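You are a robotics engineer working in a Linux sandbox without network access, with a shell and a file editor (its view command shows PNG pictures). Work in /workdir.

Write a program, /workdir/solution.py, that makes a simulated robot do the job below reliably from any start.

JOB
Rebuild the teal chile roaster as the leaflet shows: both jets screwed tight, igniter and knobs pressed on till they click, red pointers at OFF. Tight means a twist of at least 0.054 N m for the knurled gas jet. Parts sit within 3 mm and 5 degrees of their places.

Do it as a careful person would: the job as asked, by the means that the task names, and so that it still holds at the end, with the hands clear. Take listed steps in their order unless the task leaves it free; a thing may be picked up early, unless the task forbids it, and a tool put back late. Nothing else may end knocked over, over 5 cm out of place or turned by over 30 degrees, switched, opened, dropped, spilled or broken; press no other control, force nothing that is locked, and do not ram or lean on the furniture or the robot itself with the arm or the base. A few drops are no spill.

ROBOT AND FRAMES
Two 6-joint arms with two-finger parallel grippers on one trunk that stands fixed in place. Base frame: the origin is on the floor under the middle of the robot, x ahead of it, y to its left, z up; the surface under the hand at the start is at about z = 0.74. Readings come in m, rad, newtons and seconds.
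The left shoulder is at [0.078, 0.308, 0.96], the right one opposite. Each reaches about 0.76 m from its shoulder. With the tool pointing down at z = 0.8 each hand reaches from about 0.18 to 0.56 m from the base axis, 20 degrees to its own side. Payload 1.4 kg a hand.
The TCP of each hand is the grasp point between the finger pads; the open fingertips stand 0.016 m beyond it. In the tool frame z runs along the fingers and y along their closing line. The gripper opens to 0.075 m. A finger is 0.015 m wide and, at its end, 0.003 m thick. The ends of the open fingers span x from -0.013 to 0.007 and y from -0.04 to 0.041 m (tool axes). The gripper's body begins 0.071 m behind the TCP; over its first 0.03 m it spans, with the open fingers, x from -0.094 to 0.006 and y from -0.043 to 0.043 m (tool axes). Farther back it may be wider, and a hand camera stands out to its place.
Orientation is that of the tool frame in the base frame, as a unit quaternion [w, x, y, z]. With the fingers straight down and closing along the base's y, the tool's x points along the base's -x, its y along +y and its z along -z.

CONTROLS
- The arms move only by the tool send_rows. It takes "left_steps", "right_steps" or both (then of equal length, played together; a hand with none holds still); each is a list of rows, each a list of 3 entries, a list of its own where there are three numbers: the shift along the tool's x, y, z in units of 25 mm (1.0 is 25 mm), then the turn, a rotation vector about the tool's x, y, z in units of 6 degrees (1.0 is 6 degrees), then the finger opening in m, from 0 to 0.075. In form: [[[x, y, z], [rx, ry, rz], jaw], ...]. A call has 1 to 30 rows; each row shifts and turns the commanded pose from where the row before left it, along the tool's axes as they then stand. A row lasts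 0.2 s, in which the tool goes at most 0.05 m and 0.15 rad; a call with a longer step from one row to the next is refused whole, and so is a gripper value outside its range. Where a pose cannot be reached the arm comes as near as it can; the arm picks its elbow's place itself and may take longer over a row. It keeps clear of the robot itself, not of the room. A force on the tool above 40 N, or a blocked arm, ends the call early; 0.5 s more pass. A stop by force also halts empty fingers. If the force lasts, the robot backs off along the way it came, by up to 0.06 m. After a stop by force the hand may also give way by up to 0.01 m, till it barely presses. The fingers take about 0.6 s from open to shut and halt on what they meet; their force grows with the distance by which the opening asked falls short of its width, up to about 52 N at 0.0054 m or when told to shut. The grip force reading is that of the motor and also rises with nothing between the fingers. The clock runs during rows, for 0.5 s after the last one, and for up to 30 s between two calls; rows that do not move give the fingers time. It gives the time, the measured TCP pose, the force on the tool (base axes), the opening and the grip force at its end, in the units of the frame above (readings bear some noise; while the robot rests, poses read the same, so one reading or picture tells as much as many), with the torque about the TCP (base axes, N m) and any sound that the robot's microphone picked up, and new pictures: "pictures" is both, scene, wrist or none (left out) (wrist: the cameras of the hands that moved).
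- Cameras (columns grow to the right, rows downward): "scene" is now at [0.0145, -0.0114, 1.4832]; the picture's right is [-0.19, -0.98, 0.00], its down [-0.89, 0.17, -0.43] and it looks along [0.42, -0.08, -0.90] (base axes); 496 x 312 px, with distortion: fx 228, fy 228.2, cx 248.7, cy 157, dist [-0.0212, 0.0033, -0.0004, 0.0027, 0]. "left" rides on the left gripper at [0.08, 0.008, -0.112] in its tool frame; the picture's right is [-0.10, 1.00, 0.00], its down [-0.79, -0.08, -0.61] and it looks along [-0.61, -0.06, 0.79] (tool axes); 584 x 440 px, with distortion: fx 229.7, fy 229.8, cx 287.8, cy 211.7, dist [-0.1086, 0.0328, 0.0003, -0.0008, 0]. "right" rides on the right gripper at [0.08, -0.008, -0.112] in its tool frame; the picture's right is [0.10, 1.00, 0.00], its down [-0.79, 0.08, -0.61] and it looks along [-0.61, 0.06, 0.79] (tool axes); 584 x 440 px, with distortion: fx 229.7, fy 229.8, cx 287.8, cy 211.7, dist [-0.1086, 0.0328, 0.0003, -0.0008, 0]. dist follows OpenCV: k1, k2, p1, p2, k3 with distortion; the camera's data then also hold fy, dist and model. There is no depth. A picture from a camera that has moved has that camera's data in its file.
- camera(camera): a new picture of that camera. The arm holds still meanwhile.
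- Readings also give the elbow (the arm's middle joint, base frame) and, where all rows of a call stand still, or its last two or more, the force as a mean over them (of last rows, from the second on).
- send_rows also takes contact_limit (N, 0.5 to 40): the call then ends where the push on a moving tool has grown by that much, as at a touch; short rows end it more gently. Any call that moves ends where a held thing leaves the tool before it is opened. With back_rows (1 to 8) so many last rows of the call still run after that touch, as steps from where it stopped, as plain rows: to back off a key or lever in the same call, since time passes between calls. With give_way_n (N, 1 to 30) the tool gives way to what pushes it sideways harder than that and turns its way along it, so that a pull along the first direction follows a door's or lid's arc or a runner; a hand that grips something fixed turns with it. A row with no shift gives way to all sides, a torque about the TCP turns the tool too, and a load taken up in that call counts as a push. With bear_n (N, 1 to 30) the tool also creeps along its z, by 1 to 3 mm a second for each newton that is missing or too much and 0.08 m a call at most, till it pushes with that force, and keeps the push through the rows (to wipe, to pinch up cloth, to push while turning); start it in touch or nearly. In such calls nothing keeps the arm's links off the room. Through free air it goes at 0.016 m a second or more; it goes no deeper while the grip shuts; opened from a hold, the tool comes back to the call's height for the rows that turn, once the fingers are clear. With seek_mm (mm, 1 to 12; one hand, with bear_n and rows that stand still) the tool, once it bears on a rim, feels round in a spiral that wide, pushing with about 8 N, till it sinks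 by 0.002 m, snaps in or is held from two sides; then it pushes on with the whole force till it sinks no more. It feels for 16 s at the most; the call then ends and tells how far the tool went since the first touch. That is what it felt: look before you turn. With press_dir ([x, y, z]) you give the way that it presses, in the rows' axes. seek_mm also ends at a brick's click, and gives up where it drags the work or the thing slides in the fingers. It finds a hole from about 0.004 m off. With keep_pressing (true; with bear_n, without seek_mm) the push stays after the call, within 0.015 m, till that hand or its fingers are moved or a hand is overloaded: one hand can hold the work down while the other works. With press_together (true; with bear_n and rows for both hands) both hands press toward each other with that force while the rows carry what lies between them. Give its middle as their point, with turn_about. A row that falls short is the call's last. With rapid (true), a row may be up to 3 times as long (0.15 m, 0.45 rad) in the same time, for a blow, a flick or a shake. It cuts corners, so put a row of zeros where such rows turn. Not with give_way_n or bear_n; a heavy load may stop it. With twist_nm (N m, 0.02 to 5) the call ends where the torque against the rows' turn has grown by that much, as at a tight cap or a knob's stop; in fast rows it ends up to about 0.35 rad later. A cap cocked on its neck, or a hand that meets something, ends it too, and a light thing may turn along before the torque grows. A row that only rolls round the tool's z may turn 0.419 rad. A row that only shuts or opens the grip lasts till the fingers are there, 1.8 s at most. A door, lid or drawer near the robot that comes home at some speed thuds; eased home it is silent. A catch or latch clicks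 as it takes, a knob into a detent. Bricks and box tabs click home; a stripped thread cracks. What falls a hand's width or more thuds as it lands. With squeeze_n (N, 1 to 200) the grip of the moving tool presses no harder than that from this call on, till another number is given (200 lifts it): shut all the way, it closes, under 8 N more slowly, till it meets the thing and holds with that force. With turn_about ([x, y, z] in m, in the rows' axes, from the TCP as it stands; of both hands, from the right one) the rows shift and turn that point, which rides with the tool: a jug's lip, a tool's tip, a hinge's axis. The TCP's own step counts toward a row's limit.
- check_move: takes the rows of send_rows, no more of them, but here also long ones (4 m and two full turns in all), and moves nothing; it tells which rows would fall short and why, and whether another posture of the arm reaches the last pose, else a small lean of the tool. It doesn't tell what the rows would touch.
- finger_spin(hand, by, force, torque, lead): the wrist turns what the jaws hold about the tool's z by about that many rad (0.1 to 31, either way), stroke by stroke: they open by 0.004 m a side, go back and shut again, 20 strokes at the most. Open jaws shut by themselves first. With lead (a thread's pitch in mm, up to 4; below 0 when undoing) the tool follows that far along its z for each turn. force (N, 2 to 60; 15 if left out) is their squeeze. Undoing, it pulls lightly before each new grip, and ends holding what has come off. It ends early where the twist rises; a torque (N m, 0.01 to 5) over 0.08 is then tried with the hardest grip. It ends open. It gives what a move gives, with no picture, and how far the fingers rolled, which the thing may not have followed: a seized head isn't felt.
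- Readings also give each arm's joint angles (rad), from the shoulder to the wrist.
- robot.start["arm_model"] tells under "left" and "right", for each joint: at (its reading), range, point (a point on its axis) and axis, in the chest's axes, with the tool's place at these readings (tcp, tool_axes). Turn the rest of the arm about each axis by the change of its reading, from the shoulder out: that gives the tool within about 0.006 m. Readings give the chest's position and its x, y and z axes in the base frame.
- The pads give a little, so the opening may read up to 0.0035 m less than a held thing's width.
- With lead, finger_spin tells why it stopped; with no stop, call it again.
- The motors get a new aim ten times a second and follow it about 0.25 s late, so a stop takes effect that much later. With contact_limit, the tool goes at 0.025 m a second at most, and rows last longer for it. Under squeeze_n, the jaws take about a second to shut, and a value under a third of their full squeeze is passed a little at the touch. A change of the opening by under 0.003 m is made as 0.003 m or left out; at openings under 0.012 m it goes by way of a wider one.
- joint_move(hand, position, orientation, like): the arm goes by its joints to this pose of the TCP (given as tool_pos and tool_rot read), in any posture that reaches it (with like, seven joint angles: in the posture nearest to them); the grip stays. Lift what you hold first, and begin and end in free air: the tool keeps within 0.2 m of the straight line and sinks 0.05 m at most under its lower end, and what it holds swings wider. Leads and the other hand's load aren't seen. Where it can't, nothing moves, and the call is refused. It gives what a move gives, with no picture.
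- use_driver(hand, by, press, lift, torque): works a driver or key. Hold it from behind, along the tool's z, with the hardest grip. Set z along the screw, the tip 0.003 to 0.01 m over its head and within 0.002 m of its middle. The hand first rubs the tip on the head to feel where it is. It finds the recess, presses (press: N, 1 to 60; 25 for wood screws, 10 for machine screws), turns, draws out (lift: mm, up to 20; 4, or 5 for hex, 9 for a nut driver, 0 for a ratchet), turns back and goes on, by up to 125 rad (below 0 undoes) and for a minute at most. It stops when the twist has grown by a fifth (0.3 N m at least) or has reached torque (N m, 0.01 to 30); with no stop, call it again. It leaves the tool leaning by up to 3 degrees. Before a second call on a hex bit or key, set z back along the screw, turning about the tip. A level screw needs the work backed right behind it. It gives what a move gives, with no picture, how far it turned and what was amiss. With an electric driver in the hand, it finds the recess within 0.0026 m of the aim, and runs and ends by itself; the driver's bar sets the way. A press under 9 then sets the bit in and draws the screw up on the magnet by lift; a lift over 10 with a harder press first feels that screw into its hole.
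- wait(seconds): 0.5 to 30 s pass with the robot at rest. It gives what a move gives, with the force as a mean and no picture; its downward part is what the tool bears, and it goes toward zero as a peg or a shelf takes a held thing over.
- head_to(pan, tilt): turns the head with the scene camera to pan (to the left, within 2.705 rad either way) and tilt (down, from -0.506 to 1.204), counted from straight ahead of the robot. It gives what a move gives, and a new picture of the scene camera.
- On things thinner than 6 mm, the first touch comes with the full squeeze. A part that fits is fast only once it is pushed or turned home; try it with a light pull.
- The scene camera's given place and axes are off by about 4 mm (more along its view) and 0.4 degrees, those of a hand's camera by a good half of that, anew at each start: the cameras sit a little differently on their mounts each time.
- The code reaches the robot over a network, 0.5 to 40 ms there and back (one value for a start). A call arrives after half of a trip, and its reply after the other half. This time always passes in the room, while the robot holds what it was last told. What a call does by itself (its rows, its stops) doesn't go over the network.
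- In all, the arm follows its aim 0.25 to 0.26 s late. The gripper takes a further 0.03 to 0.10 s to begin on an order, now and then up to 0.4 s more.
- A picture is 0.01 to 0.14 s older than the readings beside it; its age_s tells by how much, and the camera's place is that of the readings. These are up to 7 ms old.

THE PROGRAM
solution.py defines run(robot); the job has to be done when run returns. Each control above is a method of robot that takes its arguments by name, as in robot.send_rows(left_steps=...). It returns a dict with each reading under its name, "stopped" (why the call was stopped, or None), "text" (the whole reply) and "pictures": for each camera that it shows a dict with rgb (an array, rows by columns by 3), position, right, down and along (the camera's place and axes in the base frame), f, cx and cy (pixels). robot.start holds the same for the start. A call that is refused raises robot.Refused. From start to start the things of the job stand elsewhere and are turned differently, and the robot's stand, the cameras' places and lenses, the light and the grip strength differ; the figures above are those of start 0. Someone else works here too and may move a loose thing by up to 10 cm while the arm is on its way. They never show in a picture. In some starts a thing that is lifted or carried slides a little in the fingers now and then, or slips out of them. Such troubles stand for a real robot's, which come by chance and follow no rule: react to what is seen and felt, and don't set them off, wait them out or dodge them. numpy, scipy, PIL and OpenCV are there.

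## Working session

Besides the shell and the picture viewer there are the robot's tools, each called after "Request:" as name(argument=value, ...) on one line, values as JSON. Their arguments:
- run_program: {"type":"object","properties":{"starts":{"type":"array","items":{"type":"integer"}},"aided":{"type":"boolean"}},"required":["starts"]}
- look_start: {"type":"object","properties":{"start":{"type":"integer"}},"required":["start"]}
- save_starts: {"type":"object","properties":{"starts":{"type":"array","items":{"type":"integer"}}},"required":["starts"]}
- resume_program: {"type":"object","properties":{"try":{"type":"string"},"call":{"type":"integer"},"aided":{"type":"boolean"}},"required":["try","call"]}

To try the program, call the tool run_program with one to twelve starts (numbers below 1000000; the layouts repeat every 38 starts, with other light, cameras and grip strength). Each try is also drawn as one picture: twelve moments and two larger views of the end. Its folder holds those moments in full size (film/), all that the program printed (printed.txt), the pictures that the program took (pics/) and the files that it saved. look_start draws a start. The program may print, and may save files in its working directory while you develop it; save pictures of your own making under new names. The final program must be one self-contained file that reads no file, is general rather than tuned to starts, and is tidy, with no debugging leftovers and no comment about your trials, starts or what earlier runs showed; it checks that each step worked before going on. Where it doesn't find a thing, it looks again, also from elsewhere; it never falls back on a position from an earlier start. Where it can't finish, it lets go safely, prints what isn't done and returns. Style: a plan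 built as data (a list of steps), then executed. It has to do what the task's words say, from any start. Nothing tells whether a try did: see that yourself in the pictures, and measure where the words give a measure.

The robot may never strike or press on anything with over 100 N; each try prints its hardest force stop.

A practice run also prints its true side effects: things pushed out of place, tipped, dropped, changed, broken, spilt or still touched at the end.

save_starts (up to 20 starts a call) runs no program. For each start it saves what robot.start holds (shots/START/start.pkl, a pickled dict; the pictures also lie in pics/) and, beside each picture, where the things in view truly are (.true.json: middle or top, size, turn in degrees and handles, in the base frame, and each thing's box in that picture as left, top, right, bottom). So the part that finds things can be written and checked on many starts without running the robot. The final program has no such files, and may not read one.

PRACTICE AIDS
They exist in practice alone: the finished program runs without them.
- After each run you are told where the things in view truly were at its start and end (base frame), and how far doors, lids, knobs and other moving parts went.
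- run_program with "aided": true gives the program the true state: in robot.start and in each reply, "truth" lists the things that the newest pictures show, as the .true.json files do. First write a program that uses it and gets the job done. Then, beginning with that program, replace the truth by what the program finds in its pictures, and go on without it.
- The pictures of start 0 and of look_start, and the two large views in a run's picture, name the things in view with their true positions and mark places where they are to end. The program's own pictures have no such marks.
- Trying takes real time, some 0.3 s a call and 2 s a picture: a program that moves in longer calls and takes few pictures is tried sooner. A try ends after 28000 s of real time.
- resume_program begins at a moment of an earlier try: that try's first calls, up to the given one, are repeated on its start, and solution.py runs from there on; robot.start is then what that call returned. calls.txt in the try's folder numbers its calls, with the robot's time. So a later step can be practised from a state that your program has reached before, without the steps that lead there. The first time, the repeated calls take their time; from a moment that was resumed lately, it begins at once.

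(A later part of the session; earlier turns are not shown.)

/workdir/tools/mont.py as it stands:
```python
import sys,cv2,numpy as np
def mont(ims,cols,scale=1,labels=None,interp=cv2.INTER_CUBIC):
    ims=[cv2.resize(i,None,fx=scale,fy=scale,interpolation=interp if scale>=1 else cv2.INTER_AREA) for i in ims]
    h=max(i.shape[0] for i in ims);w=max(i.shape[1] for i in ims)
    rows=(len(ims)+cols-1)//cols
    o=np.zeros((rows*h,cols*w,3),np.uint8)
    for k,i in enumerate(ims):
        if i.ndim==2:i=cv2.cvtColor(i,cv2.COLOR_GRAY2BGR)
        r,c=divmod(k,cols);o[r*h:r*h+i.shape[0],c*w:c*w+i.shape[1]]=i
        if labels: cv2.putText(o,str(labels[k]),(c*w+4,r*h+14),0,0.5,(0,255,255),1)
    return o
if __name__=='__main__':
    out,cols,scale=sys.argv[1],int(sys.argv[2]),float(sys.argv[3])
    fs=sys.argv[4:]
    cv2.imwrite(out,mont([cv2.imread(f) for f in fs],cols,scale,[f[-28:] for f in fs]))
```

View /workdir/runs/004_start2/film.png

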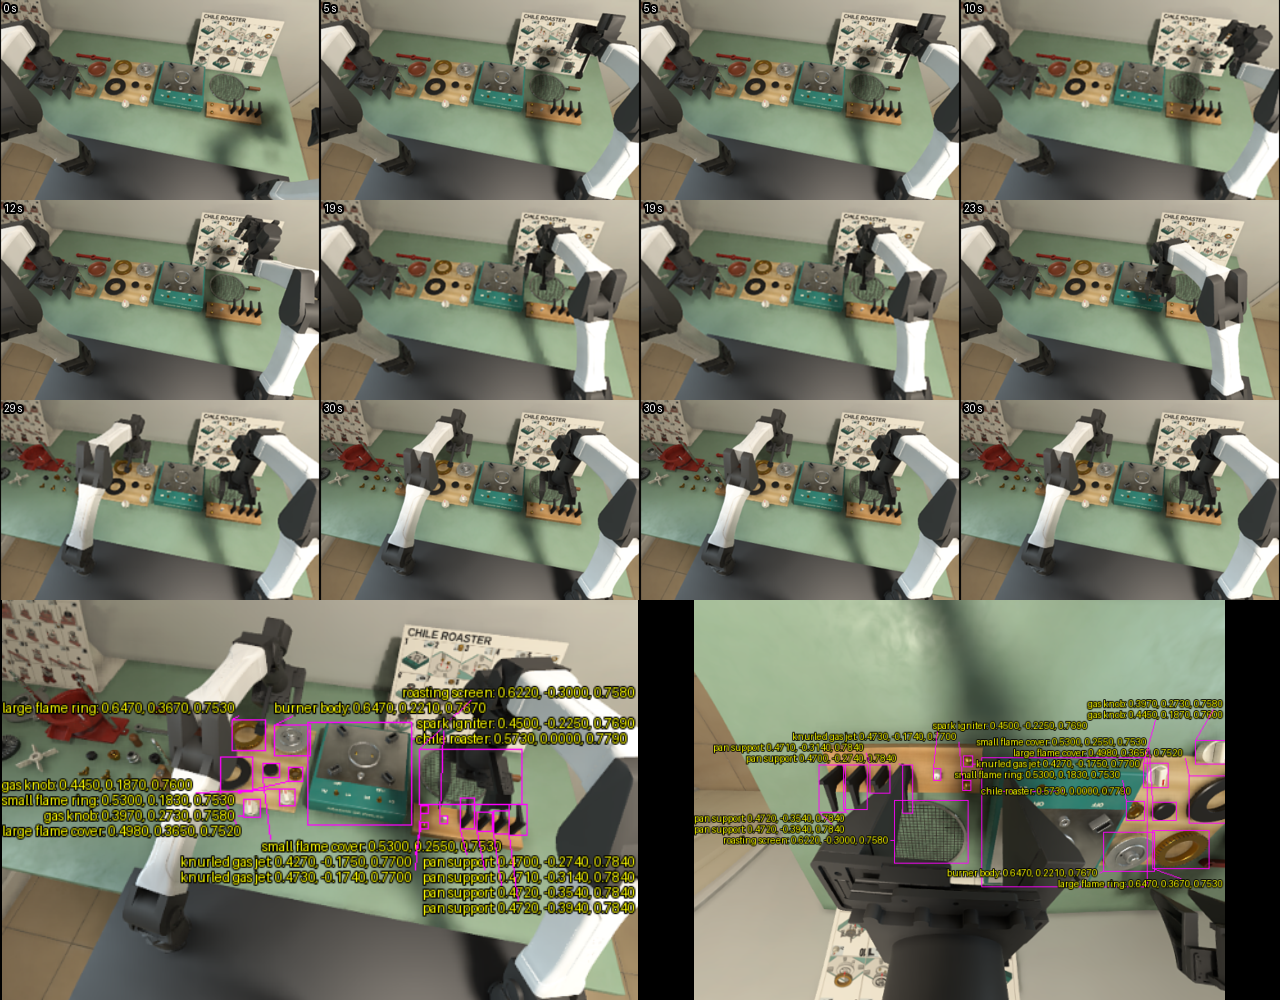

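```bash
cd /workdir; python3 - <<'E'
import cv2,sys
sys.path.insert(0,'tools')
from mont import mont
ims=[cv2.rotate(cv2.imread(f'runs/004_start2/pics/{n:03d}_right.png'),cv2.ROTATE_180)[160:] for n in (4,6,8,10,13)]
cv2.imwrite('v/a.png',mont(ims,2,1.7))
E
```

```text
(no output)
```

View /workdir/v/a.png

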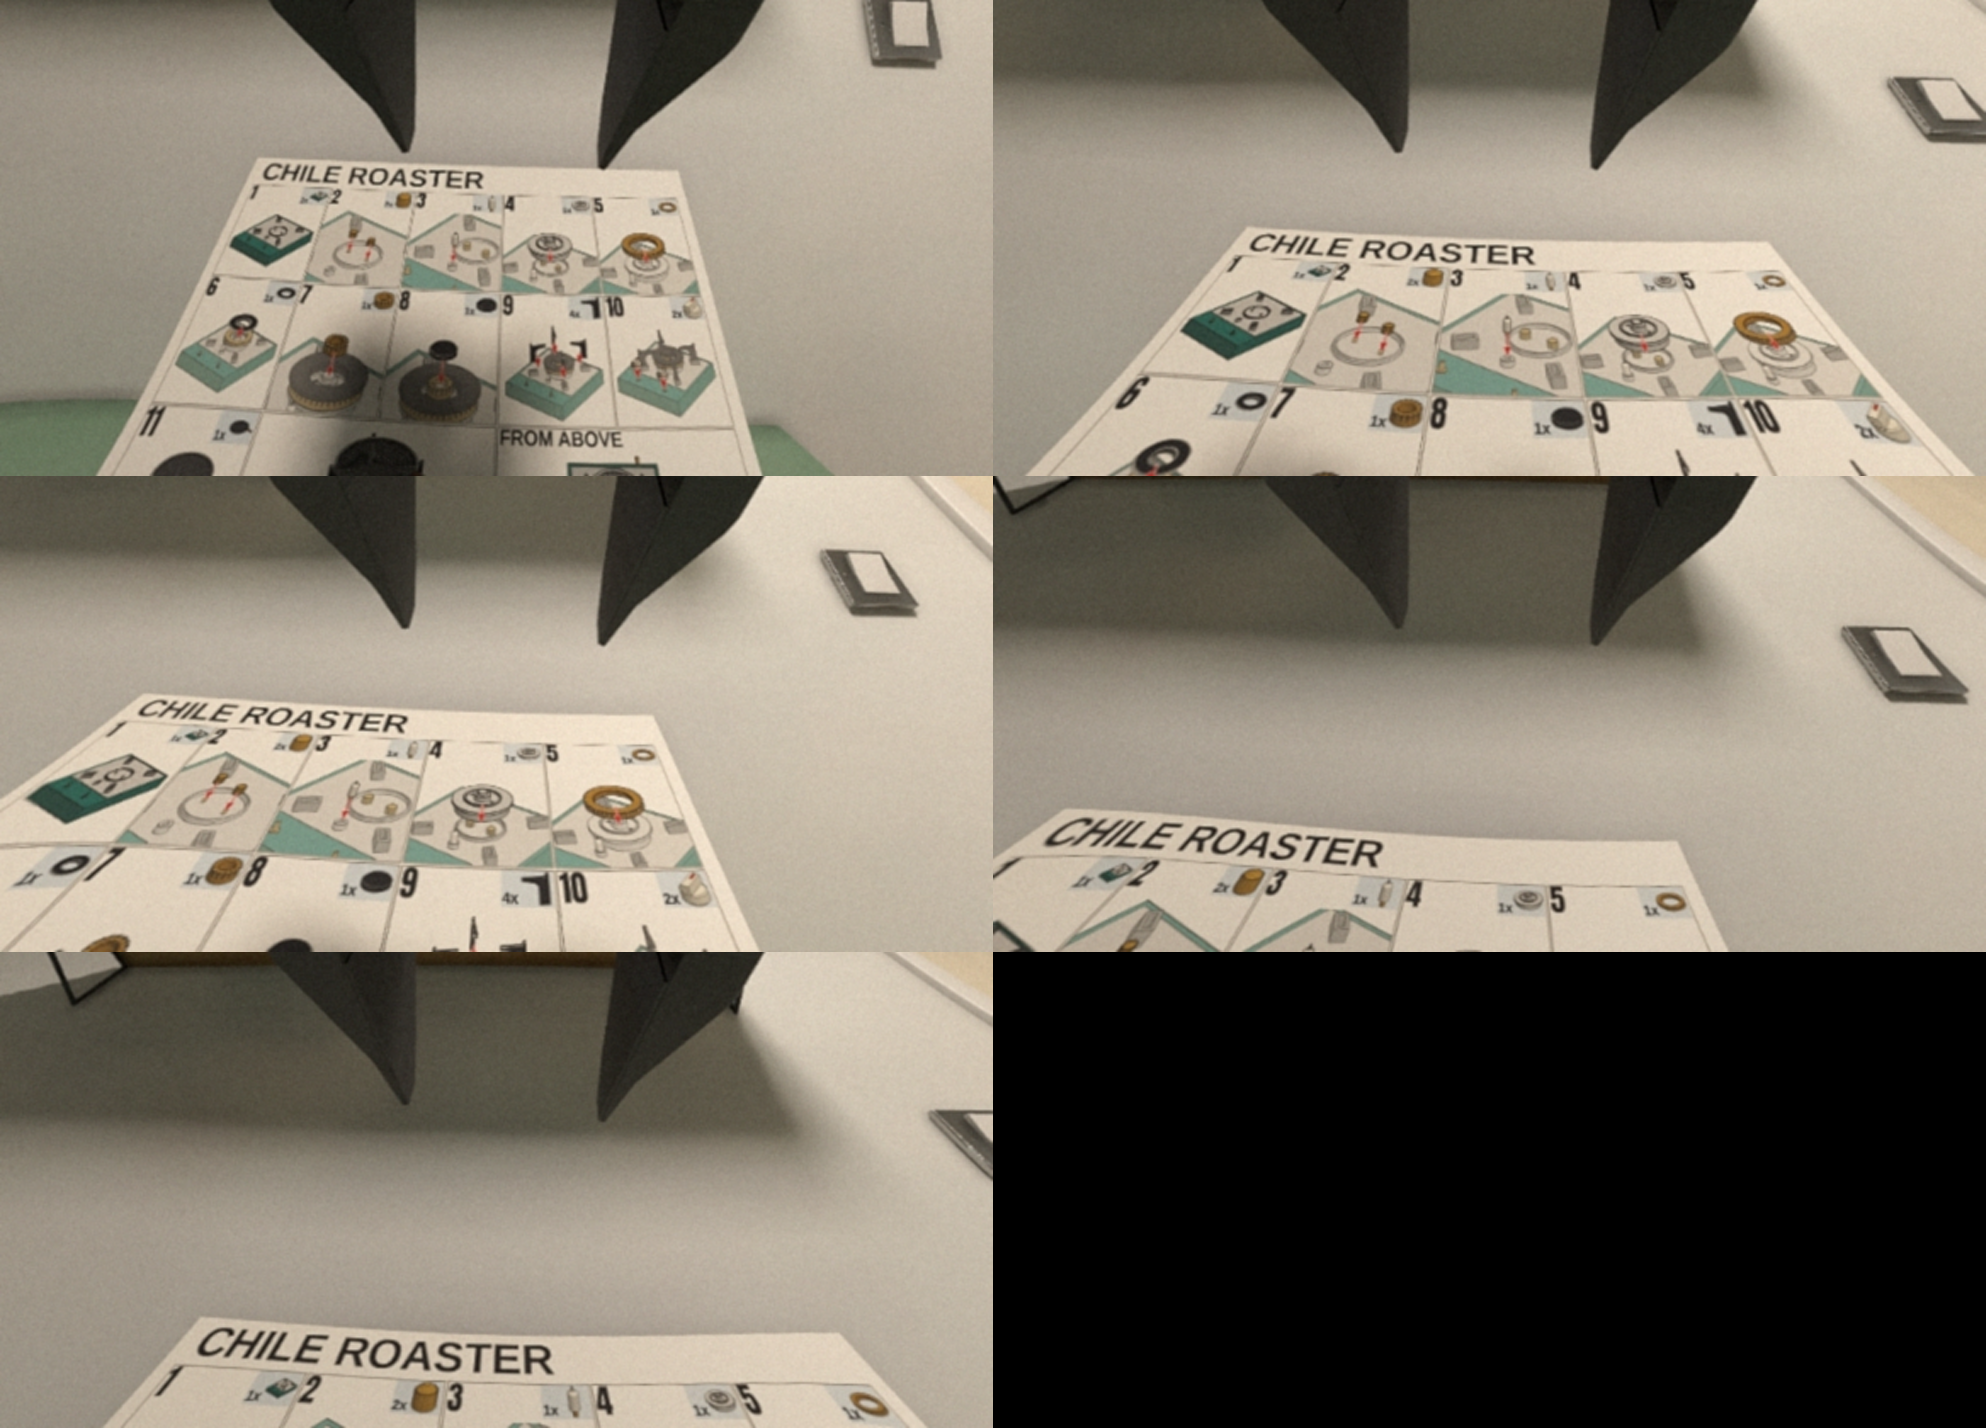

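```bash
cd /workdir; python3 - <<'E'
import cv2,sys
sys.path.insert(0,'tools')
from mont import mont
ims=[cv2.rotate(cv2.imread(f'runs/004_start2/pics/{n}.png'),cv2.ROTATE_180)[130:] for n in ('015_right','017_right','019_right','022_right','024_right','030_left','032_left','035_left')]
cv2.imwrite('v/a.png',mont(ims,2,1.7))
E
```

```text
(no output)
```

View /workdir/v/a.png

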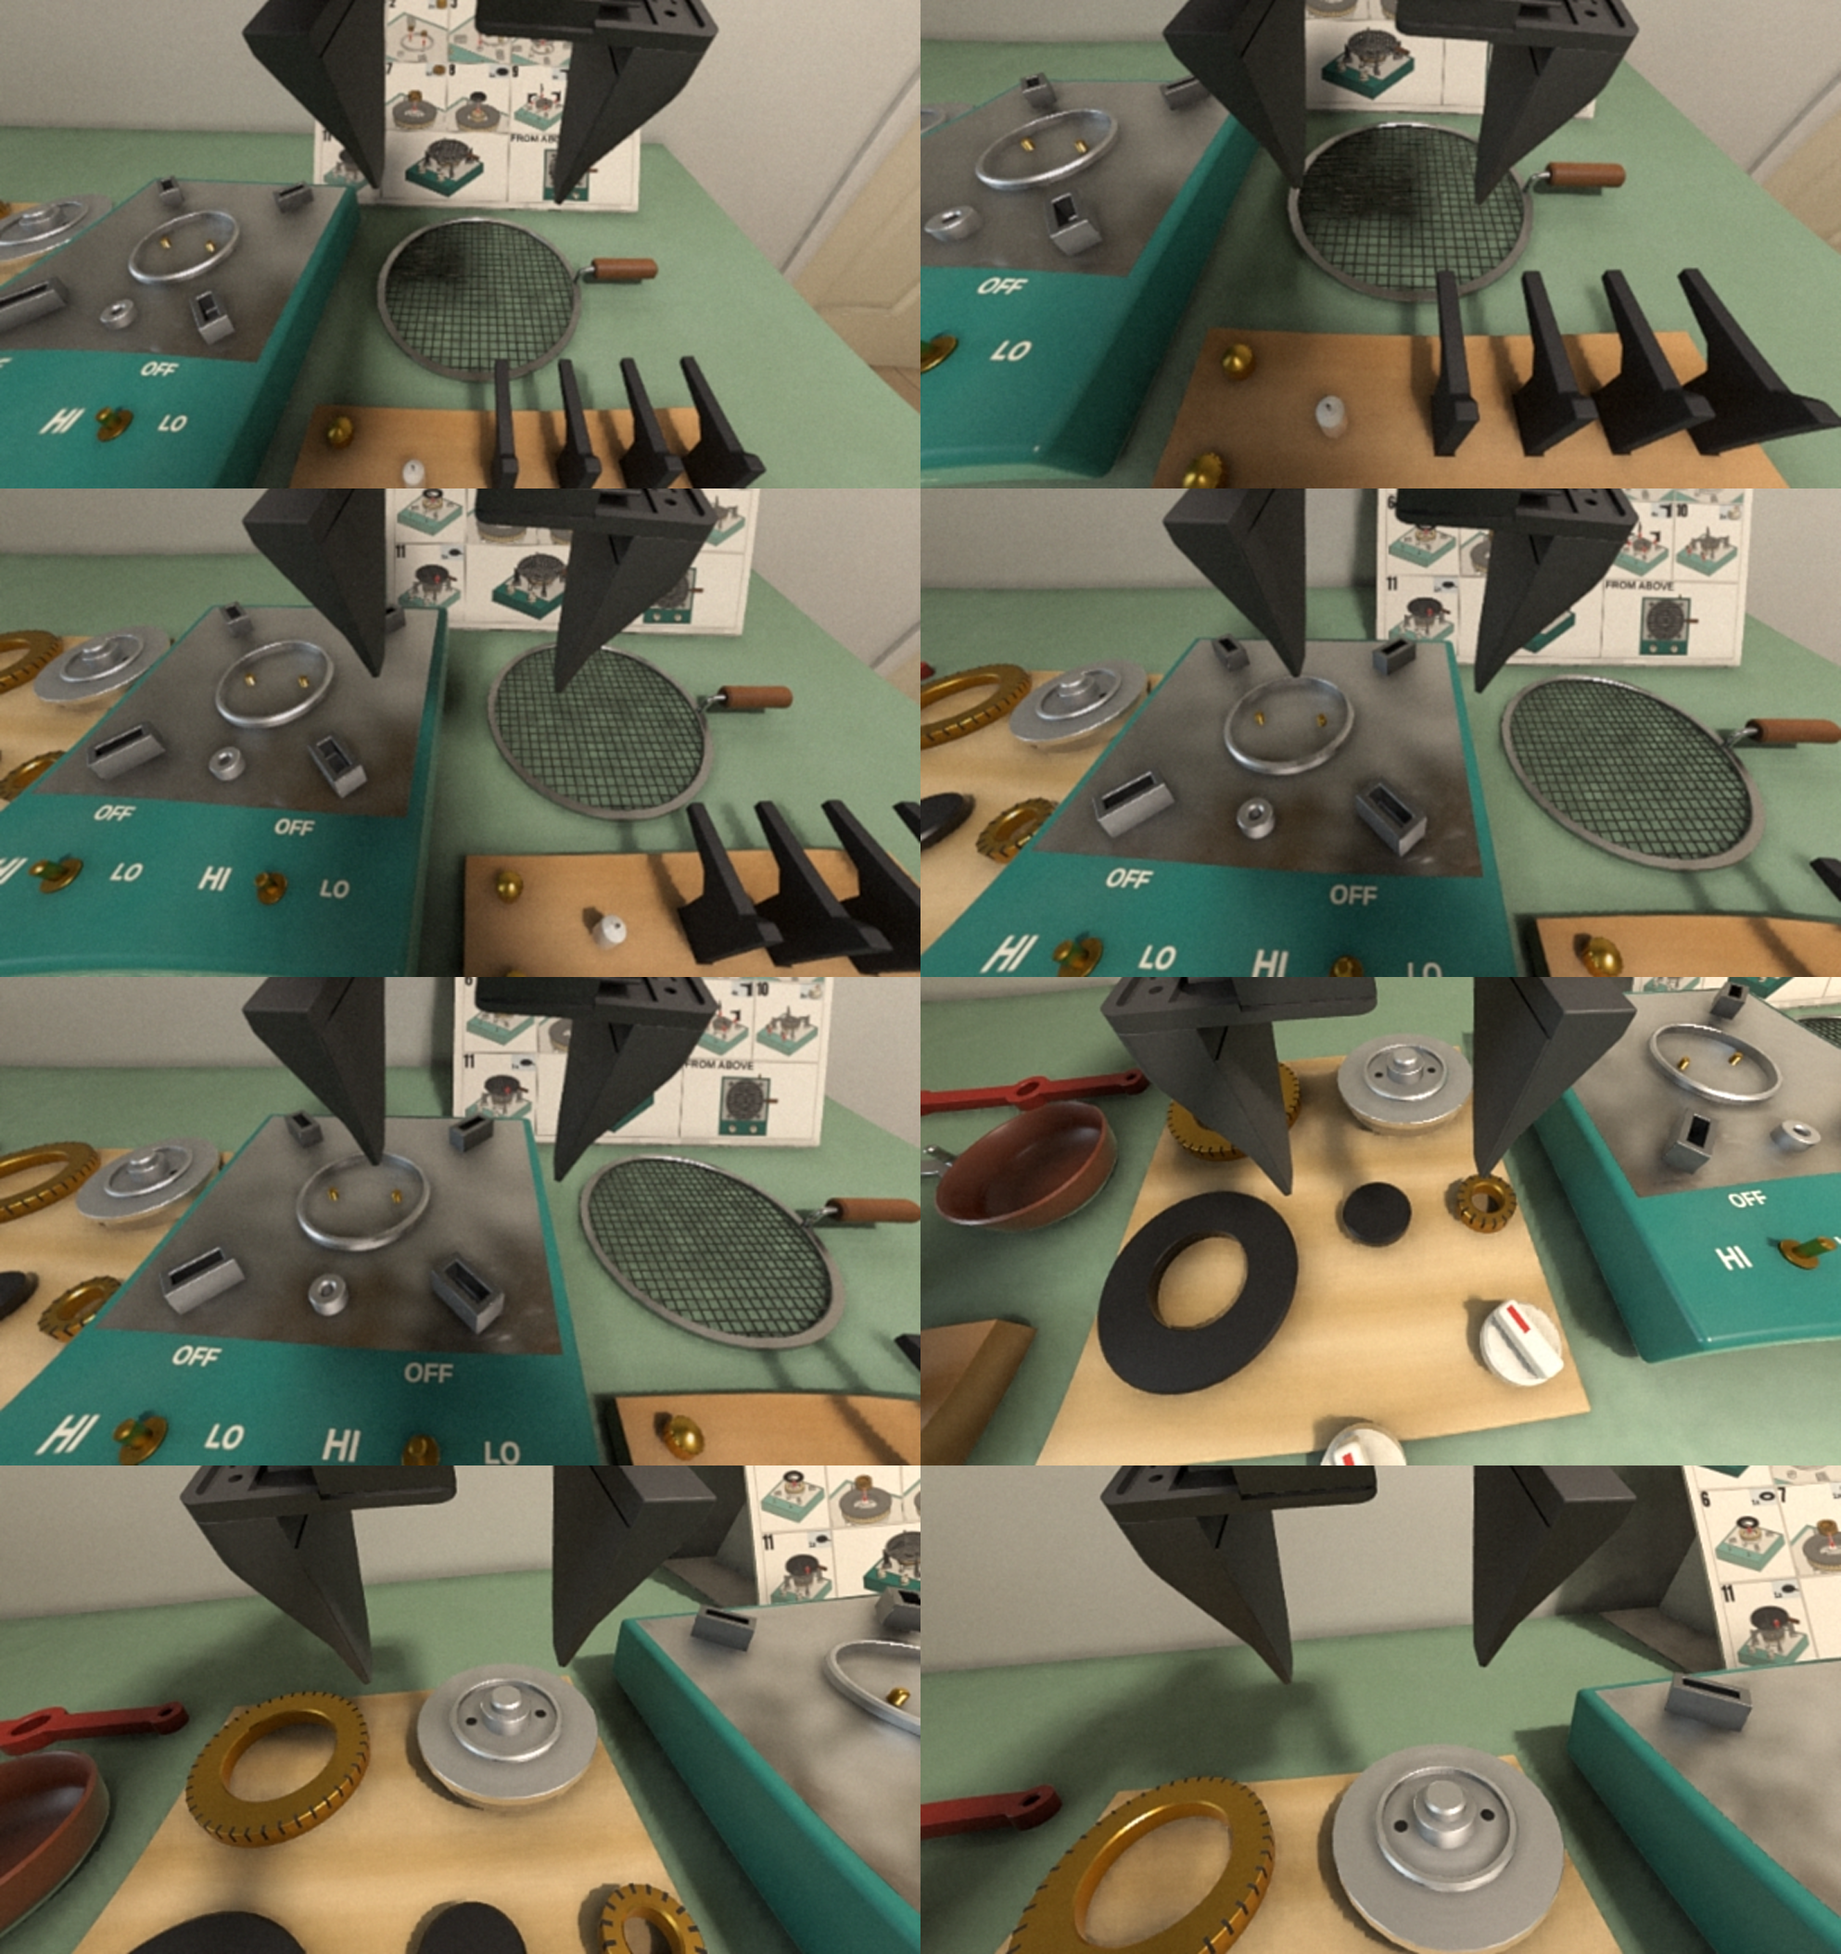

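```bash
cd /workdir; cat > tools/dev.py <<'E'
"""development helpers (not part of the final program)"""
import numpy as np, pickle, os, json, cv2
from scipy.spatial.transform import Rotation as Rot
np.set_printoptions(precision=4,suppress=True,linewidth=160)
def R_of(q): return Rot.from_quat([q[1],q[2],q[3],q[0]]).as_matrix()
def quat(R):
    q=Rot.from_matrix(R).as_quat(); return [float(q[3]),float(q[0]),float(q[1]),float(q[2])]
def rv(v): return Rot.from_rotvec(v).as_matrix()
def logm(R): return Rot.from_matrix(R).as_rotvec()
def Rz(d): return rv([0,0,np.radians(d)])
DOWN=np.diag([-1.,1,-1])
J1={'left':np.array([0.06,0.3]),'right':np.array([0.06,-0.3])}
def azim(h,p): d=np.array(p[:2])-J1[h]; return np.degrees(np.arctan2(d[1],d[0]))
def ori(yaw=0,pitch=0,az=None):
    az=yaw if az is None else az
    a=np.radians(az)
    return rv(np.radians(pitch)*np.array([np.sin(a),-np.cos(a),0]))@Rz(yaw)@DOWN
def min_tilt(h,p,L=0.505):
    d=np.linalg.norm(np.array(p[:2])-J1[h])
    for t in range(0,90):
        a=np.radians(t)
        if np.hypot(d-0.02-0.2403*np.sin(a),p[2]+0.2403*np.cos(a)-0.96)<L: return t
    return 90
IDX=[0,1,3,4,5,6]
class Kin:
    def __init__(s,m):
        s.q0=np.array(m['at'])[IDX]; s.P=np.array(m['point'])[IDX]+[0,0,0.96]; s.A=np.array(m['axis'])[IDX]
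        s.A/=np.linalg.norm(s.A,axis=1)[:,None]
        s.p=np.array(m['tcp'])+[0,0,0.96]; s.R=Rot.from_matrix(np.array(m['tool_axes']).T).as_matrix(); s.range=np.array(m['range'])[IDX]
    def fk(s,q):
        R=np.eye(3);t=np.zeros(3);P=[];A=[]
        for i in range(6):
            P.append(R@s.P[i]+t);A.append(R@s.A[i])
            Ri=rv(s.A[i]*(q[i]-s.q0[i])); t=t+R@(s.P[i]-Ri@s.P[i]); R=R@Ri
        p=R@s.p+t;P=np.array(P);A=np.array(A)
        J=np.vstack([np.cross(A,p-P).T,A.T])
        return p,R@s.R,J,P
class Dev:
    def __init__(s,robot):
        s.robot=robot; s.r=robot.start; s.log=[('start',{},robot.start)]; s.n=0
        s.cmd={h:list(s.pose(h)) for h in('left','right')}
        s.jaw={h:s.r[h+'_width'] for h in('left','right')}
        s.truth=robot.start.get('truth')
    def pose(s,h): return np.array(s.r[h+'_tool_pos']),R_of(s.r[h+'_tool_rot'])
    def call(s,name,**k):
        r=getattr(s.robot,name)(**k); s.n+=1
        s.log.append((name,k,r))
        if 'left_tool_pos' in r: s.r=r
        if r.get('truth'): s.truth=r['truth']
        return r
    def save(s): pickle.dump(s.log,open('log.pkl','wb'))
    def sync(s,h): s.cmd[h]=list(s.pose(h))
    def rows(s,h,p,R,jaw,step=0.03,ang=0.12,n=None):
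        p0,R0=s.cmd[h]; p=np.array(p,float)
        w=logm(R0.T@R)
        n=n or int(max(1,np.ceil(np.linalg.norm(p-p0)/step),np.ceil(np.linalg.norm(w)/ang)))
        rows=[];Rc=R0
        for i in range(n):
            rows.append([(Rc.T@(p-p0)/n/0.025).tolist(),(np.degrees(w/n)/6).tolist(),jaw]); Rc=Rc@rv(w/n)
        return rows
    def note(s,r):
        return ' | '.join(l for l in r['text'].split('\n') if not l.startswith(('left_','right_','chest','time_s','head pan','left joints','right joints')))
    def show(s,h,tag=''):
        r=s.r;p,R=s.pose(h)
        print(f"#{s.n} t{r['time_s']:.1f} {tag} {h} p",(p*1000).round(1),'lag',((s.cmd[h][0]-p)*1000).round(1),np.degrees(logm(s.cmd[h][1]@R.T)).round(1),'F',r.get(h+'_mean force',r[h+'_wrist_force']),'T',r[h+'_torque'],'w',r[h+'_width'],'g',r[h+'_grip_force'],s.note(r))
    def go(s,h,p,R=None,jaw=None,pic=None,step=0.03,ang=0.12,hold=1,n=None,tag='go',**k):
        R=s.cmd[h][1] if R is None else R
        jaw=s.jaw[h] if jaw is None else jaw; s.jaw[h]=jaw
        rows=s.rows(h,p,R,min(jaw,0.075),step,ang,n)+[[[0,0,0],[0,0,0],min(jaw,0.075)]]*hold
        if pic: k['pictures']=pic
        while len(rows)>30:
            s.call('send_rows',**{h+'_steps':rows[:30]}); rows=rows[30:]
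        r=s.call('send_rows',**{h+'_steps':rows},**k)
        s.cmd[h]=[np.array(p,float),R]
        s.show(h,tag)
        if r['stopped'] or 'bear_n' in k: s.sync(h)
        return r
    def by(s,h,d,**k): return s.go(h,s.cmd[h][0]+np.array(d),**k)
    def grip(s,h,jaw,**k): return s.go(h,s.cmd[h][0],jaw=jaw,hold=k.pop('hold',0),tag='grip',**k)
    def auto(s,h,p,yaw=None,extra=0,**k):
        az=azim(h,p)
        return s.go(h,p,ori(az if yaw is None else yaw,min_tilt(h,p)+extra,az),**k)
    def things(s,name): return [t for t in s.truth if t['name']==name]
E
cat > solution.py <<'E'
import sys; sys.path.insert(0,'/workdir/tools')
from dev import *
def run(robot):
    d=Dev(robot)
    try:
        h='right'
        d.auto(h,[0.45,-0.2,0.95],pic='wrist')
        d.auto(h,[0.52,-0.05,0.90],pic='wrist')
        d.auto(h,[0.58,-0.0,0.88],pic='wrist')
        d.auto(h,[0.63,0.03,0.86],pic='wrist')
        d.auto(h,[0.66,0.05,0.85],pic='wrist')
        d.auto(h,[0.70,-0.03,0.86],pic='wrist')
        d.auto(h,[0.56,-0.02,0.85],pic='wrist')
        d.auto(h,[0.50,-0.03,0.84],pic='wrist')
        d.auto(h,[0.50,-0.03,0.84],extra=30,pic='wrist')
        d.auto(h,[0.50,-0.03,0.84],extra=50,pic='wrist')
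        d.auto(h,[0.45,-0.04,0.84],yaw=0,pic='wrist')
        d.auto(h,[0.50,-0.05,0.92],yaw=90,pic='wrist')
        d.auto(h,[0.52,-0.1,0.92],yaw=140,pic='wrist')
        d.auto(h,[0.4,-0.3,0.95])
        d.go(h,[0.66,-0.3,0.90],ori(0,55),pic='wrist')
        d.go(h,[0.74,-0.3,0.88],ori(0,70),pic='wrist')
        d.go(h,[0.74,-0.36,0.88],ori(0,70),pic='wrist')
        d.go(h,[0.72,-0.3,0.93],ori(0,80),pic='wrist')
        d.auto(h,[0.3,-0.4,0.98])
        h='left'
        d.auto(h,[0.45,0.2,0.95],pic='wrist')
        d.auto(h,[0.52,0.05,0.90],pic='wrist')
        d.auto(h,[0.58,-0.0,0.88],pic='wrist')
        d.auto(h,[0.63,-0.03,0.86],pic='wrist')
        d.auto(h,[0.70,0.03,0.86],pic='wrist')
        d.auto(h,[0.56,0.02,0.85],pic='wrist')
        d.auto(h,[0.50,0.03,0.84],pic='wrist')
        d.auto(h,[0.50,0.03,0.84],extra=40,pic='wrist')
        d.auto(h,[0.50,0.05,0.92],yaw=-90,pic='wrist')
        d.auto(h,[0.3,0.4,0.98])
        d.call('head_to',pan=0.0,tilt=0.95)
    finally: d.save()
E
```

```text
(no output)
```

Request:
run_program(starts=[2], aided=true)

```text
start 2: the program ran to its end; ended at 61 s after 30 calls; force stops 0; side effects: none; picture: runs/005_start2/film.png
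truly, at the start (base frame, m): chile roaster middle [0.573, 0.0, 0.779], turned -90.0 degrees; burner body middle [0.647, 0.221, 0.767], turned -90.0 degrees; large flame ring middle [0.647, 0.367, 0.753], turned -90.0 degrees; large flame cover middle [0.498, 0.365, 0.752], turned -90.0 degrees; small flame ring middle [0.53, 0.183, 0.753], turned -90.0 degrees; small flame cover middle [0.53, 0.255, 0.753], turned -90.0 degrees; pan support middle [0.47, -0.274, 0.784], turned -179.0 degrees; pan support middle [0.471, -0.314, 0.784], turned -179.0 degrees; pan support middle [0.472, -0.354, 0.784], turned -179.0 degrees; pan support middle [0.472, -0.394, 0.784], turned -179.0 degrees; roasting screen middle [0.622, -0.3, 0.758], turned -90.0 degrees; knurled gas jet middle [0.427, -0.175, 0.77], turned -89.0 degrees; knurled gas jet middle [0.473, -0.174, 0.77], turned -89.0 degrees; spark igniter middle [0.45, -0.225, 0.769], turned -89.0 degrees; gas knob middle [0.445, 0.187, 0.76], turned -65.0 degrees; gas knob middle [0.397, 0.273, 0.758], turned -73.0 degrees
truly, at the end (base frame, m): chile roaster middle [0.573, 0.0, 0.779], turned -90.0 degrees; burner body middle [0.647, 0.221, 0.767], turned -90.0 degrees; large flame ring middle [0.647, 0.367, 0.753], turned -90.0 degrees; large flame cover middle [0.498, 0.365, 0.752], turned -90.0 degrees; small flame ring middle [0.53, 0.183, 0.753], turned -90.0 degrees; small flame cover middle [0.53, 0.255, 0.753], turned -90.0 degrees; pan support middle [0.47, -0.274, 0.784], turned -179.0 degrees; pan support middle [0.471, -0.314, 0.784], turned -179.0 degrees; pan support middle [0.472, -0.354, 0.784], turned -179.0 degrees; pan support middle [0.472, -0.394, 0.784], turned -179.0 degrees; roasting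 screen middle [0.622, -0.3, 0.758], turned -90.0 degrees; knurled gas jet middle [0.427, -0.175, 0.77], turned -89.0 degrees; knurled gas jet middle [0.473, -0.174, 0.77], turned -89.0 degrees; spark igniter middle [0.45, -0.225, 0.769], turned -89.0 degrees; gas knob middle [0.445, 0.187, 0.76], turned -65.0 degrees; gas knob middle [0.397, 0.273, 0.758], turned -73.0 degrees
 right p [ 484.2 -163.8  938.9] lag [ 35.8  63.8 -18.9] [ 1.3 -3.3  6.4] F [2.8, 1.7, 0.7] T [-0.03, -0.01, -0.05] w 0.075 g 0.0 
#14 t29.3 go right p [ 346.9 -350.1  982.8] lag [ 53.1  50.1 -32.8] [ 1.5 -2.6  6. ] F [2.3, -0.1, 0.4] T [-0.02, -0.01, 0.02] w 0.075 g 0.0 
#15 t31.8 go right p [ 599.  -378.8  922.2] lag [ 61.   78.8 -22.2] [ 1.3 -2.8  6.1] F [-1.3, 1.2, 1.2] T [-0.02, 0.03, -0.01] w 0.075 g 0.0 
#16 t33.1 go right p [ 676.7 -388.   896.7] lag [ 63.3  88.  -16.7] [ 1.5 -3.1  6.2] F [-1.5, 0.4, 0.3] T [-0.04, 0.09, 0.05] w 0.075 g 0.0 
#17 t34.2 go right p [ 673.7 -447.8  901.5] lag [ 66.3  87.8 -21.5] [ 1.2 -2.7  6.6] F [-3.5, 1.1, -0.2] T [0.0, 0.01, -0.05] w 0.075 g 0.2 
#18 t35.5 go right p [ 662.8 -384.1  946.8] lag [ 57.2  84.1 -16.8] [ 1.6 -3.3  5.7] F [2.6, -0.6, 0.4] T [-0.04, -0.01, 0.07] w 0.075 g 0.1 
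#19 t39.3 go right p [ 236.6 -435.8 1020.3] lag [ 63.4  35.8 -40.3] [ 0.9 -3.   6.2] F [1.9, -0.3, 0.3] T [0.02, -0.03, -0.01] w 0.075 g 0.0 
#20 t42.2 go left p [448.5 199.5 950.7] lag [ 1.5  0.5 -0.7] [-0.1  0.5 -0.1] F [-5.4, 2.0, -1.3] T [0.0, -0.07, 0.0] w 0.075 g 0.0 
#21 t43.5 go left p [489.5 116.8 926.4] lag [ 30.5 -66.8 -26.4] [-1.  -2.3 -6.2] F [4.1, -1.8, 3.4] T [0.03, 0.01, -0.03] w 0.075 g 0.1 left hand out of reach, approached as far as the arm can: row 4 (row 4: joint 4 at its end (1 is at the shoulder); short by 0.019 m and 0.035 rad)
#22 t44.8 go left p [551.4  74.7 894.6] lag [ 28.6 -74.7 -14.6] [-1.2 -3.3 -6.2] F [10.1, -4.3, 1.8] T [0.0, 0.07, -0.02] w 0.075 g 0.0 
#23 t46.2 go left p [605.1  49.9 874.6] lag [ 24.9 -79.9 -14.6] [-1.4 -3.  -6.1] F [10.1, -4.2, 1.1] T [-0.03, 0.09, -0.01] w 0.075 g 0.2 
#24 t47.7 go left p [667.7 114.5 870.1] lag [ 32.3 -84.5 -10.1] [-1.2 -3.  -6.3] F [2.1, -0.2, 0.3] T [-0.04, 0.0, 0.03] w 0.075 g 0.1 
#25 t49.4 go left p [530.3  93.8 872.1] lag [ 29.7 -73.8 -22.1] [-1.2 -2.2 -6. ] F [-0.1, 0.4, 0.4] T [0.01, -0.03, 0.01] w 0.075 g 0.0 
#26 t50.7 go left p [469.5  96.6 863.3] lag [ 30.5 -66.6 -23.3] [-1.3 -2.4 -6.1] F [11.2, -4.8, 0.7] T [0.02, -0.02, -0.04] w 0.075 g 0.1 
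#27 t52.7 go left p [468.2  95.8 858.6] lag [ 31.8 -65.8 -18.6] [-1.3 -3.4 -6. ] F [2.4, -0.9, 0.0] T [-0.02, -0.02, 0.01] w 0.075 g 0.0 
#28 t55.4 go left p [468.7 114.1 940.9] lag [ 31.3 -64.1 -20.9] [-1.1 -3.  -6.7] F [-2.5, 1.8, -0.7] T [0.0, 0.02, 0.04] w 0.075 g 0.0 
#29 t59.5 go left p [ 238.4  438.3 1019.2] lag [ 61.6 -38.3 -39.2] [-1.4 -3.1 -6. ] F [0.2, -1.9, -0.9] T [-0.01, -0.02, 0.02] w 0.075 g 0.1
```

```bash
cd /workdir; cat >> tools/dev.py <<'E'

def ik_margin(h,p,R,detail=False):
    """smallest margin (rad) to joint limits; negative when out of reach"""
    z=R[:,2]; w=np.array(p)-0.1664*z
    d=w[:2]-J1[h]; az=np.arctan2(d[1],d[0]); e=np.array([np.cos(az),np.sin(az),0]); n=np.array([-e[1],e[0],0])
    side=np.arcsin(np.clip(z@n,-1,1)); pitch=np.arctan2(z@e,-z[2])
    r=np.hypot(*d)-0.02-0.0739*np.sin(pitch); hh=w[2]-0.96+0.0739*np.cos(pitch)
    D=np.hypot(r,hh); a,b=0.264,0.2522
    if D>a+b: return (a+b-D)*10-0.3
    bend=np.arccos(np.clip((D*D-a*a-b*b)/(2*a*b),-1,1))
    up=np.arctan2(hh,r)+np.arctan2(b*np.sin(bend),a+b*np.cos(bend))
    fore=up-bend
    q2=np.pi/2-up
    q4=fore+np.pi/2-pitch-0.2403
    u=np.array([*(np.sin(pitch)*e[:2]),-np.cos(pitch)]); k=np.cross(u,n)
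    roll=np.arctan2(-R[:,0]@np.cross(k,z),-R[:,0]@k)
    m=[bend-0.28,1.53589-abs(q4),1.53-abs(side),2.059-abs(roll),2.05-q2,q2+1.53]
    return (m,np.array([az,q2,bend,q4,side,roll])) if detail else min(m)
def min_tilt(h,p,yaw=None,m=0.06):
    az=azim(h,p)
    for t in range(0,90):
        if ik_margin(h,p,ori(az,t,az))>m: return t
    return 90
E
python3 - <<'E'
import sys; sys.path.insert(0,'/workdir/tools')
from dev import *
L=pickle.load(open('/workdir/runs/005_start2/log.pkl','rb'))
K={h:Kin(L[0][2]['arm_model'][h]) for h in J1}
for n,k,r in L[:30]:
    for h in J1:
        if h+'_steps' in k:
            p=np.array(r[h+'_tool_pos']);R=R_of(r[h+'_tool_rot']);q=np.array(r[h+'_joint angles'])[IDX]
            pp,RR,_,_=K[h].fk(q)
            print(h,q,ik_margin(h,p,R,True)[1].round(3),((pp-p)*1000).round(1), [l for l in r['text'].split('\n') if 'reach' in l][:1] and 'SHORT')
E
```

```text
right [ 0.251  0.723  0.96   1.456  1.571 -0.005] [ 0.25   0.509  1.062  1.327 -0.     0.006] [-0.2 -0.1 -0.5] []
right [0.4   1.056 0.443 1.566 1.566 0.009] [ 0.4    0.72   0.83   1.275  0.004 -0.011] [-0.3  0.3  0.2] SHORT
right [0.433 1.079 0.515 1.189 1.571 0.016] [ 0.434  0.786  0.875  0.881  0.    -0.016] [-0.1 -0.1 -0.4] []
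right [0.433 1.065 0.689 0.794 1.574 0.017] [ 0.435  0.859  0.931  0.519 -0.003 -0.019] [0.4 0.  0.2] []
right [0.435 1.072 0.792 0.525 1.576 0.019] [ 0.437  0.925  0.954  0.269 -0.007 -0.018] [0.5 0.  0.3] []
right [0.297 1.056 0.834 0.501 1.576 0.005] [ 0.297  0.918  0.977  0.257 -0.005 -0.006] [0.5 0.3 0.6] []
right [0.417 1.068 0.627 1.216 1.573 0.012] [ 0.419  0.803  0.918  0.951 -0.001 -0.013] [ 0.3 -0.5  0.6] []
right [0.463 1.084 0.656 1.424 1.566 0.021] [ 0.464  0.816  0.91   1.199  0.006 -0.023] [-0.2  0.   0.4] []
right [0.463 0.506 1.709 0.433 1.573 0.026] [ 0.465  0.412  1.705  0.292 -0.003 -0.028] [-0.1  0.3  0.2] []
right [ 0.469  0.34   2.14  -0.182  1.583  0.028] [ 0.473  0.347  2.069 -0.356 -0.016 -0.031] [ 0.1 -0.3  0.6] []
right [0.456 0.799 1.168 1.227 1.569 0.553] [ 0.511  0.641  1.19   1.122  0.004 -0.609] [-0.1  0.2  0.2] []
right [ 0.504  0.838  0.801  1.463  1.573 -0.951] [0.423 0.694 0.813 1.353 0.002 1.031] [-0.2 -0.  -0.1] []
right [ 0.405  0.604  1.203  1.311  1.574 -1.929] [ 0.311  0.688  0.823  1.365 -0.001  2.02 ] [-0.4  0.1 -0.3] []
right [-0.148  0.281  1.501  1.401  1.6   -0.044] [-0.155  0.111  1.458  1.375 -0.031  0.051] [0.4 0.4 0. ] []
right [-0.145  0.496  1.672  0.063  1.557 -0.045] [-0.151  0.459  1.641 -0.11   0.02   0.048] [ 0.1  0.4 -0.2] []
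right [-0.143  0.744  1.576 -0.347  1.55  -0.04 ] [-0.149  0.776  1.47  -0.513  0.026  0.043] [0.1 0.9 0.2] []
right [-0.264  0.766  1.52  -0.318  1.443 -0.08 ] [-0.272  0.795  1.415 -0.481  0.135  0.083] [0.1 0.2 0.4] []
right [-0.147  0.606  1.758 -0.562  1.532 -0.04 ] [-0.15   0.671  1.613 -0.722  0.043  0.042] [ 0.1 -0.5 -0.1] []
right [-0.606  0.019  1.653  1.506  1.611 -0.101] [-0.624 -0.145  1.56   1.521 -0.042  0.12 ] [-0.2 -0.   0.4] []
left [0.253 0.719 0.963 1.454 1.573 0.003] [-0.254  0.503  1.069  1.322  0.003  0.006] [ 0.2  0.3 -0.1] []
left [0.401 1.031 0.482 1.532 1.571 0.014] [-0.403  0.708  0.842  1.254 -0.     0.014] [ 0.3  0.4 -0.1] SHORT
left [0.428 1.054 0.579 1.152 1.569 0.016] [-0.429  0.781  0.899  0.863 -0.002  0.016] [-0.1  0.1  0. ] []
left [0.431 1.066 0.702 0.785 1.576 0.012] [-0.432  0.864  0.934  0.516  0.006  0.013] [ 0.1 -0.2 -0.3] []
left [0.298 1.054 0.82  0.504 1.578 0.003] [-0.298  0.914  0.969  0.254  0.007  0.005] [ 0.3 -0.   0.5] []
left [0.414 1.054 0.656 1.197 1.573 0.007] [-0.414  0.795  0.932  0.94   0.003  0.008] [-0.1 -0.3 -0.1] []
left [0.459 1.079 0.66  1.414 1.569 0.016] [-0.461  0.808  0.916  1.188 -0.001  0.017] [ 0.3 -0.2 -0.2] []
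left [0.464 0.407 1.937 0.127 1.578 0.019] [-0.467  0.358  1.902 -0.029  0.008  0.022] [0.4 0.2 0.1] []
left [ 0.506  0.819  0.826  1.449  1.569 -0.946] [-0.425  0.678  0.833  1.342 -0.005 -1.028] [-0.2  0.  -0.2] []
left [-0.604  0.028  1.649  1.497  1.62  -0.103] [ 0.623 -0.137  1.558  1.513  0.049 -0.123] [0.3 0.5 0.1] []
```

```bash
cd /workdir; sed -i 's/z=R\[:,2\]; w=np.array(p)-0.1664\*z/z=R[:,2]; w=np.array(p)-0.1664*z-0.044*R[:,0]/; s/q4=fore+np.pi\/2-pitch-0.2403/q4=fore+np.pi\/2-pitch-0.2410/; s/m=\[bend-0.28,/m=[bend-0.1,/' tools/dev.py
python3 - <<'E'
import sys; sys.path.insert(0,'/workdir/tools')
from dev import *
L=pickle.load(open('/workdir/runs/005_start2/log.pkl','rb'))
for n,k,r in L[:30:2]:
    for h in J1:
        if h+'_steps' in k:
            p=np.array(r[h+'_tool_pos']);R=R_of(r[h+'_tool_rot']);q=np.array(r[h+'_joint angles'])[IDX]
            print(h,q,ik_margin(h,p,R,True)[1].round(3))
for z in (0.76,0.80,0.82,0.85,0.9):
  for yaw in (0,60,90,110):
    out=[]
    for dist in np.arange(0.40,0.76,0.03):
        p=[0.06+dist,-0.3,z]
        t=[t for t in range(0,80) if ik_margin('right',p,ori(yaw,t,0))>0.05]
        out.append(t[0] if t else -1)
    print(z,yaw,out)
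E
```

```text
right [0.4   1.056 0.443 1.566 1.566 0.009] [ 0.399  1.06   0.196  1.568  0.005 -0.01 ]
right [0.433 1.065 0.689 0.794 1.574 0.017] [ 0.433  1.064  0.452  0.792 -0.003 -0.017]
right [0.297 1.056 0.834 0.501 1.576 0.005] [ 0.296  1.055  0.597  0.5   -0.005 -0.006]
right [0.463 1.084 0.656 1.424 1.566 0.021] [ 0.462  1.088  0.409  1.426  0.006 -0.021]
right [ 0.469  0.34   2.14  -0.182  1.583  0.028] [ 0.47   0.342  1.898 -0.181 -0.013 -0.029]
right [ 0.504  0.838  0.801  1.463  1.573 -0.951] [ 0.503  0.838  0.56   1.461 -0.001  0.95 ]
right [-0.148  0.281  1.501  1.401  1.6   -0.044] [-0.149  0.282  1.26   1.402 -0.03   0.044]
right [-0.143  0.744  1.576 -0.347  1.55  -0.04 ] [-0.145  0.744  1.336 -0.349  0.022  0.041]
right [-0.147  0.606  1.758 -0.562  1.532 -0.04 ] [-0.146  0.605  1.518 -0.562  0.039  0.041]
left [0.253 0.719 0.963 1.454 1.573 0.003] [-0.254  0.716  0.727  1.45   0.003  0.005]
left [0.428 1.054 0.579 1.152 1.569 0.016] [-0.428  1.055  0.337  1.152 -0.002  0.015]
left [0.298 1.054 0.82  0.504 1.578 0.003] [-0.298  1.052  0.586  0.499  0.007  0.005]
left [0.459 1.079 0.66  1.414 1.569 0.016] [-0.459  1.078  0.421  1.414 -0.001  0.016]
left [ 0.506  0.819  0.826  1.449  1.569 -0.946] [-0.506  0.819  0.586  1.447 -0.001 -0.947]
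0.76 0 [0, 0, 0, 1, 8, 15, 22, 29, 37, 44, 54, 65]
0.76 60 [0, 0, 0, 0, 3, 10, 17, 24, 32, 40, 50, 62]
0.76 90 [0, 0, 0, 0, 0, 5, 12, 19, 27, 35, 45, 58]
0.76 110 [0, 0, 0, 0, 0, 1, 8, 16, 23, 32, 41, 54]
0.8 0 [0, 0, 0, 2, 9, 16, 23, 30, 37, 45, 54, 64]
0.8 60 [0, 0, 0, 0, 4, 11, 18, 25, 33, 41, 49, 60]
0.8 90 [0, 0, 0, 0, 0, 6, 13, 20, 28, 36, 45, 56]
0.8 110 [0, 0, 0, 0, 0, 2, 9, 17, 24, 32, 41, 52]
0.82 0 [0, 0, 0, 3, 10, 17, 24, 31, 38, 46, 54, 64]
0.82 60 [0, 0, 0, 0, 5, 12, 19, 26, 33, 41, 50, 60]
0.82 90 [0, 0, 0, 0, 0, 7, 14, 21, 28, 36, 45, 56]
0.82 110 [0, 0, 0, 0, 0, 3, 10, 17, 25, 32, 41, 52]
0.85 0 [0, 0, 0, 4, 12, 19, 25, 32, 39, 47, 55, 64]
0.85 60 [0, 0, 0, 0, 7, 14, 21, 27, 35, 42, 51, 61]
0.85 90 [0, 0, 0, 0, 1, 8, 15, 22, 30, 37, 46, 56]
0.85 110 [0, 0, 0, 0, 0, 5, 12, 19, 26, 34, 42, 52]
0.9 0 [0, 0, 3, 8, 15, 22, 29, 35, 42, 49, 57, 66]
0.9 60 [0, 0, 0, 4, 10, 17, 24, 31, 38, 45, 53, 62]
0.9 90 [0, 0, 0, 0, 6, 12, 19, 26, 33, 40, 48, 58]
0.9 110 [0, 0, 0, 0, 3, 8, 15, 22, 29, 36, 44, 54]
```

```bash
cd /workdir; cat > solution.py <<'E'
import sys; sys.path.insert(0,'/workdir/tools')
from dev import *
def run(robot):
    d=Dev(robot)
    try:
        h='right'
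        d.auto(h,[0.45,-0.2,0.95],extra=3,pic='wrist')
        d.auto(h,[0.52,-0.05,0.90],extra=3,pic='wrist')
        d.auto(h,[0.58,-0.0,0.88],extra=3,pic='wrist')
        d.auto(h,[0.63,0.03,0.86],extra=3,pic='wrist')
        d.auto(h,[0.68,-0.03,0.86],extra=3,pic='wrist')
        d.auto(h,[0.56,-0.02,0.85],extra=3,pic='wrist')
        d.auto(h,[0.50,-0.03,0.84],extra=3,pic='wrist')
        d.auto(h,[0.50,-0.03,0.85],extra=30,pic='wrist')
        d.auto(h,[0.45,-0.04,0.84],yaw=0,extra=3,pic='wrist')
        d.auto(h,[0.50,-0.05,0.90],yaw=90,extra=3,pic='wrist')
        d.auto(h,[0.56,-0.05,0.88],yaw=130,extra=3,pic='wrist')
        d.auto(h,[0.4,-0.3,0.95],extra=10)
        d.go(h,[0.66,-0.3,0.90],ori(0,55),pic='wrist')
        d.go(h,[0.74,-0.3,0.88],ori(0,70),pic='wrist')
        d.go(h,[0.74,-0.36,0.88],ori(0,70),pic='wrist')
        d.go(h,[0.72,-0.3,0.93],ori(0,80),pic='wrist')
        d.auto(h,[0.3,-0.4,0.98],extra=10)
        h='left'
        d.auto(h,[0.45,0.2,0.95],extra=3,pic='wrist')
        d.auto(h,[0.52,0.05,0.90],extra=3,pic='wrist')
        d.auto(h,[0.58,-0.0,0.88],extra=3,pic='wrist')
        d.auto(h,[0.63,-0.03,0.86],extra=3,pic='wrist')
        d.auto(h,[0.68,0.03,0.86],extra=3,pic='wrist')
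        d.auto(h,[0.56,0.02,0.85],extra=3,pic='wrist')
        d.auto(h,[0.50,0.03,0.84],extra=3,pic='wrist')
        d.auto(h,[0.50,0.03,0.85],extra=30,pic='wrist')
        d.auto(h,[0.50,0.05,0.90],yaw=-90,extra=3,pic='wrist')
        d.auto(h,[0.3,0.4,0.98],extra=10)
        d.call('head_to',pan=0.0,tilt=0.95)
    finally: d.save()
E
```

```text
(no output)
```

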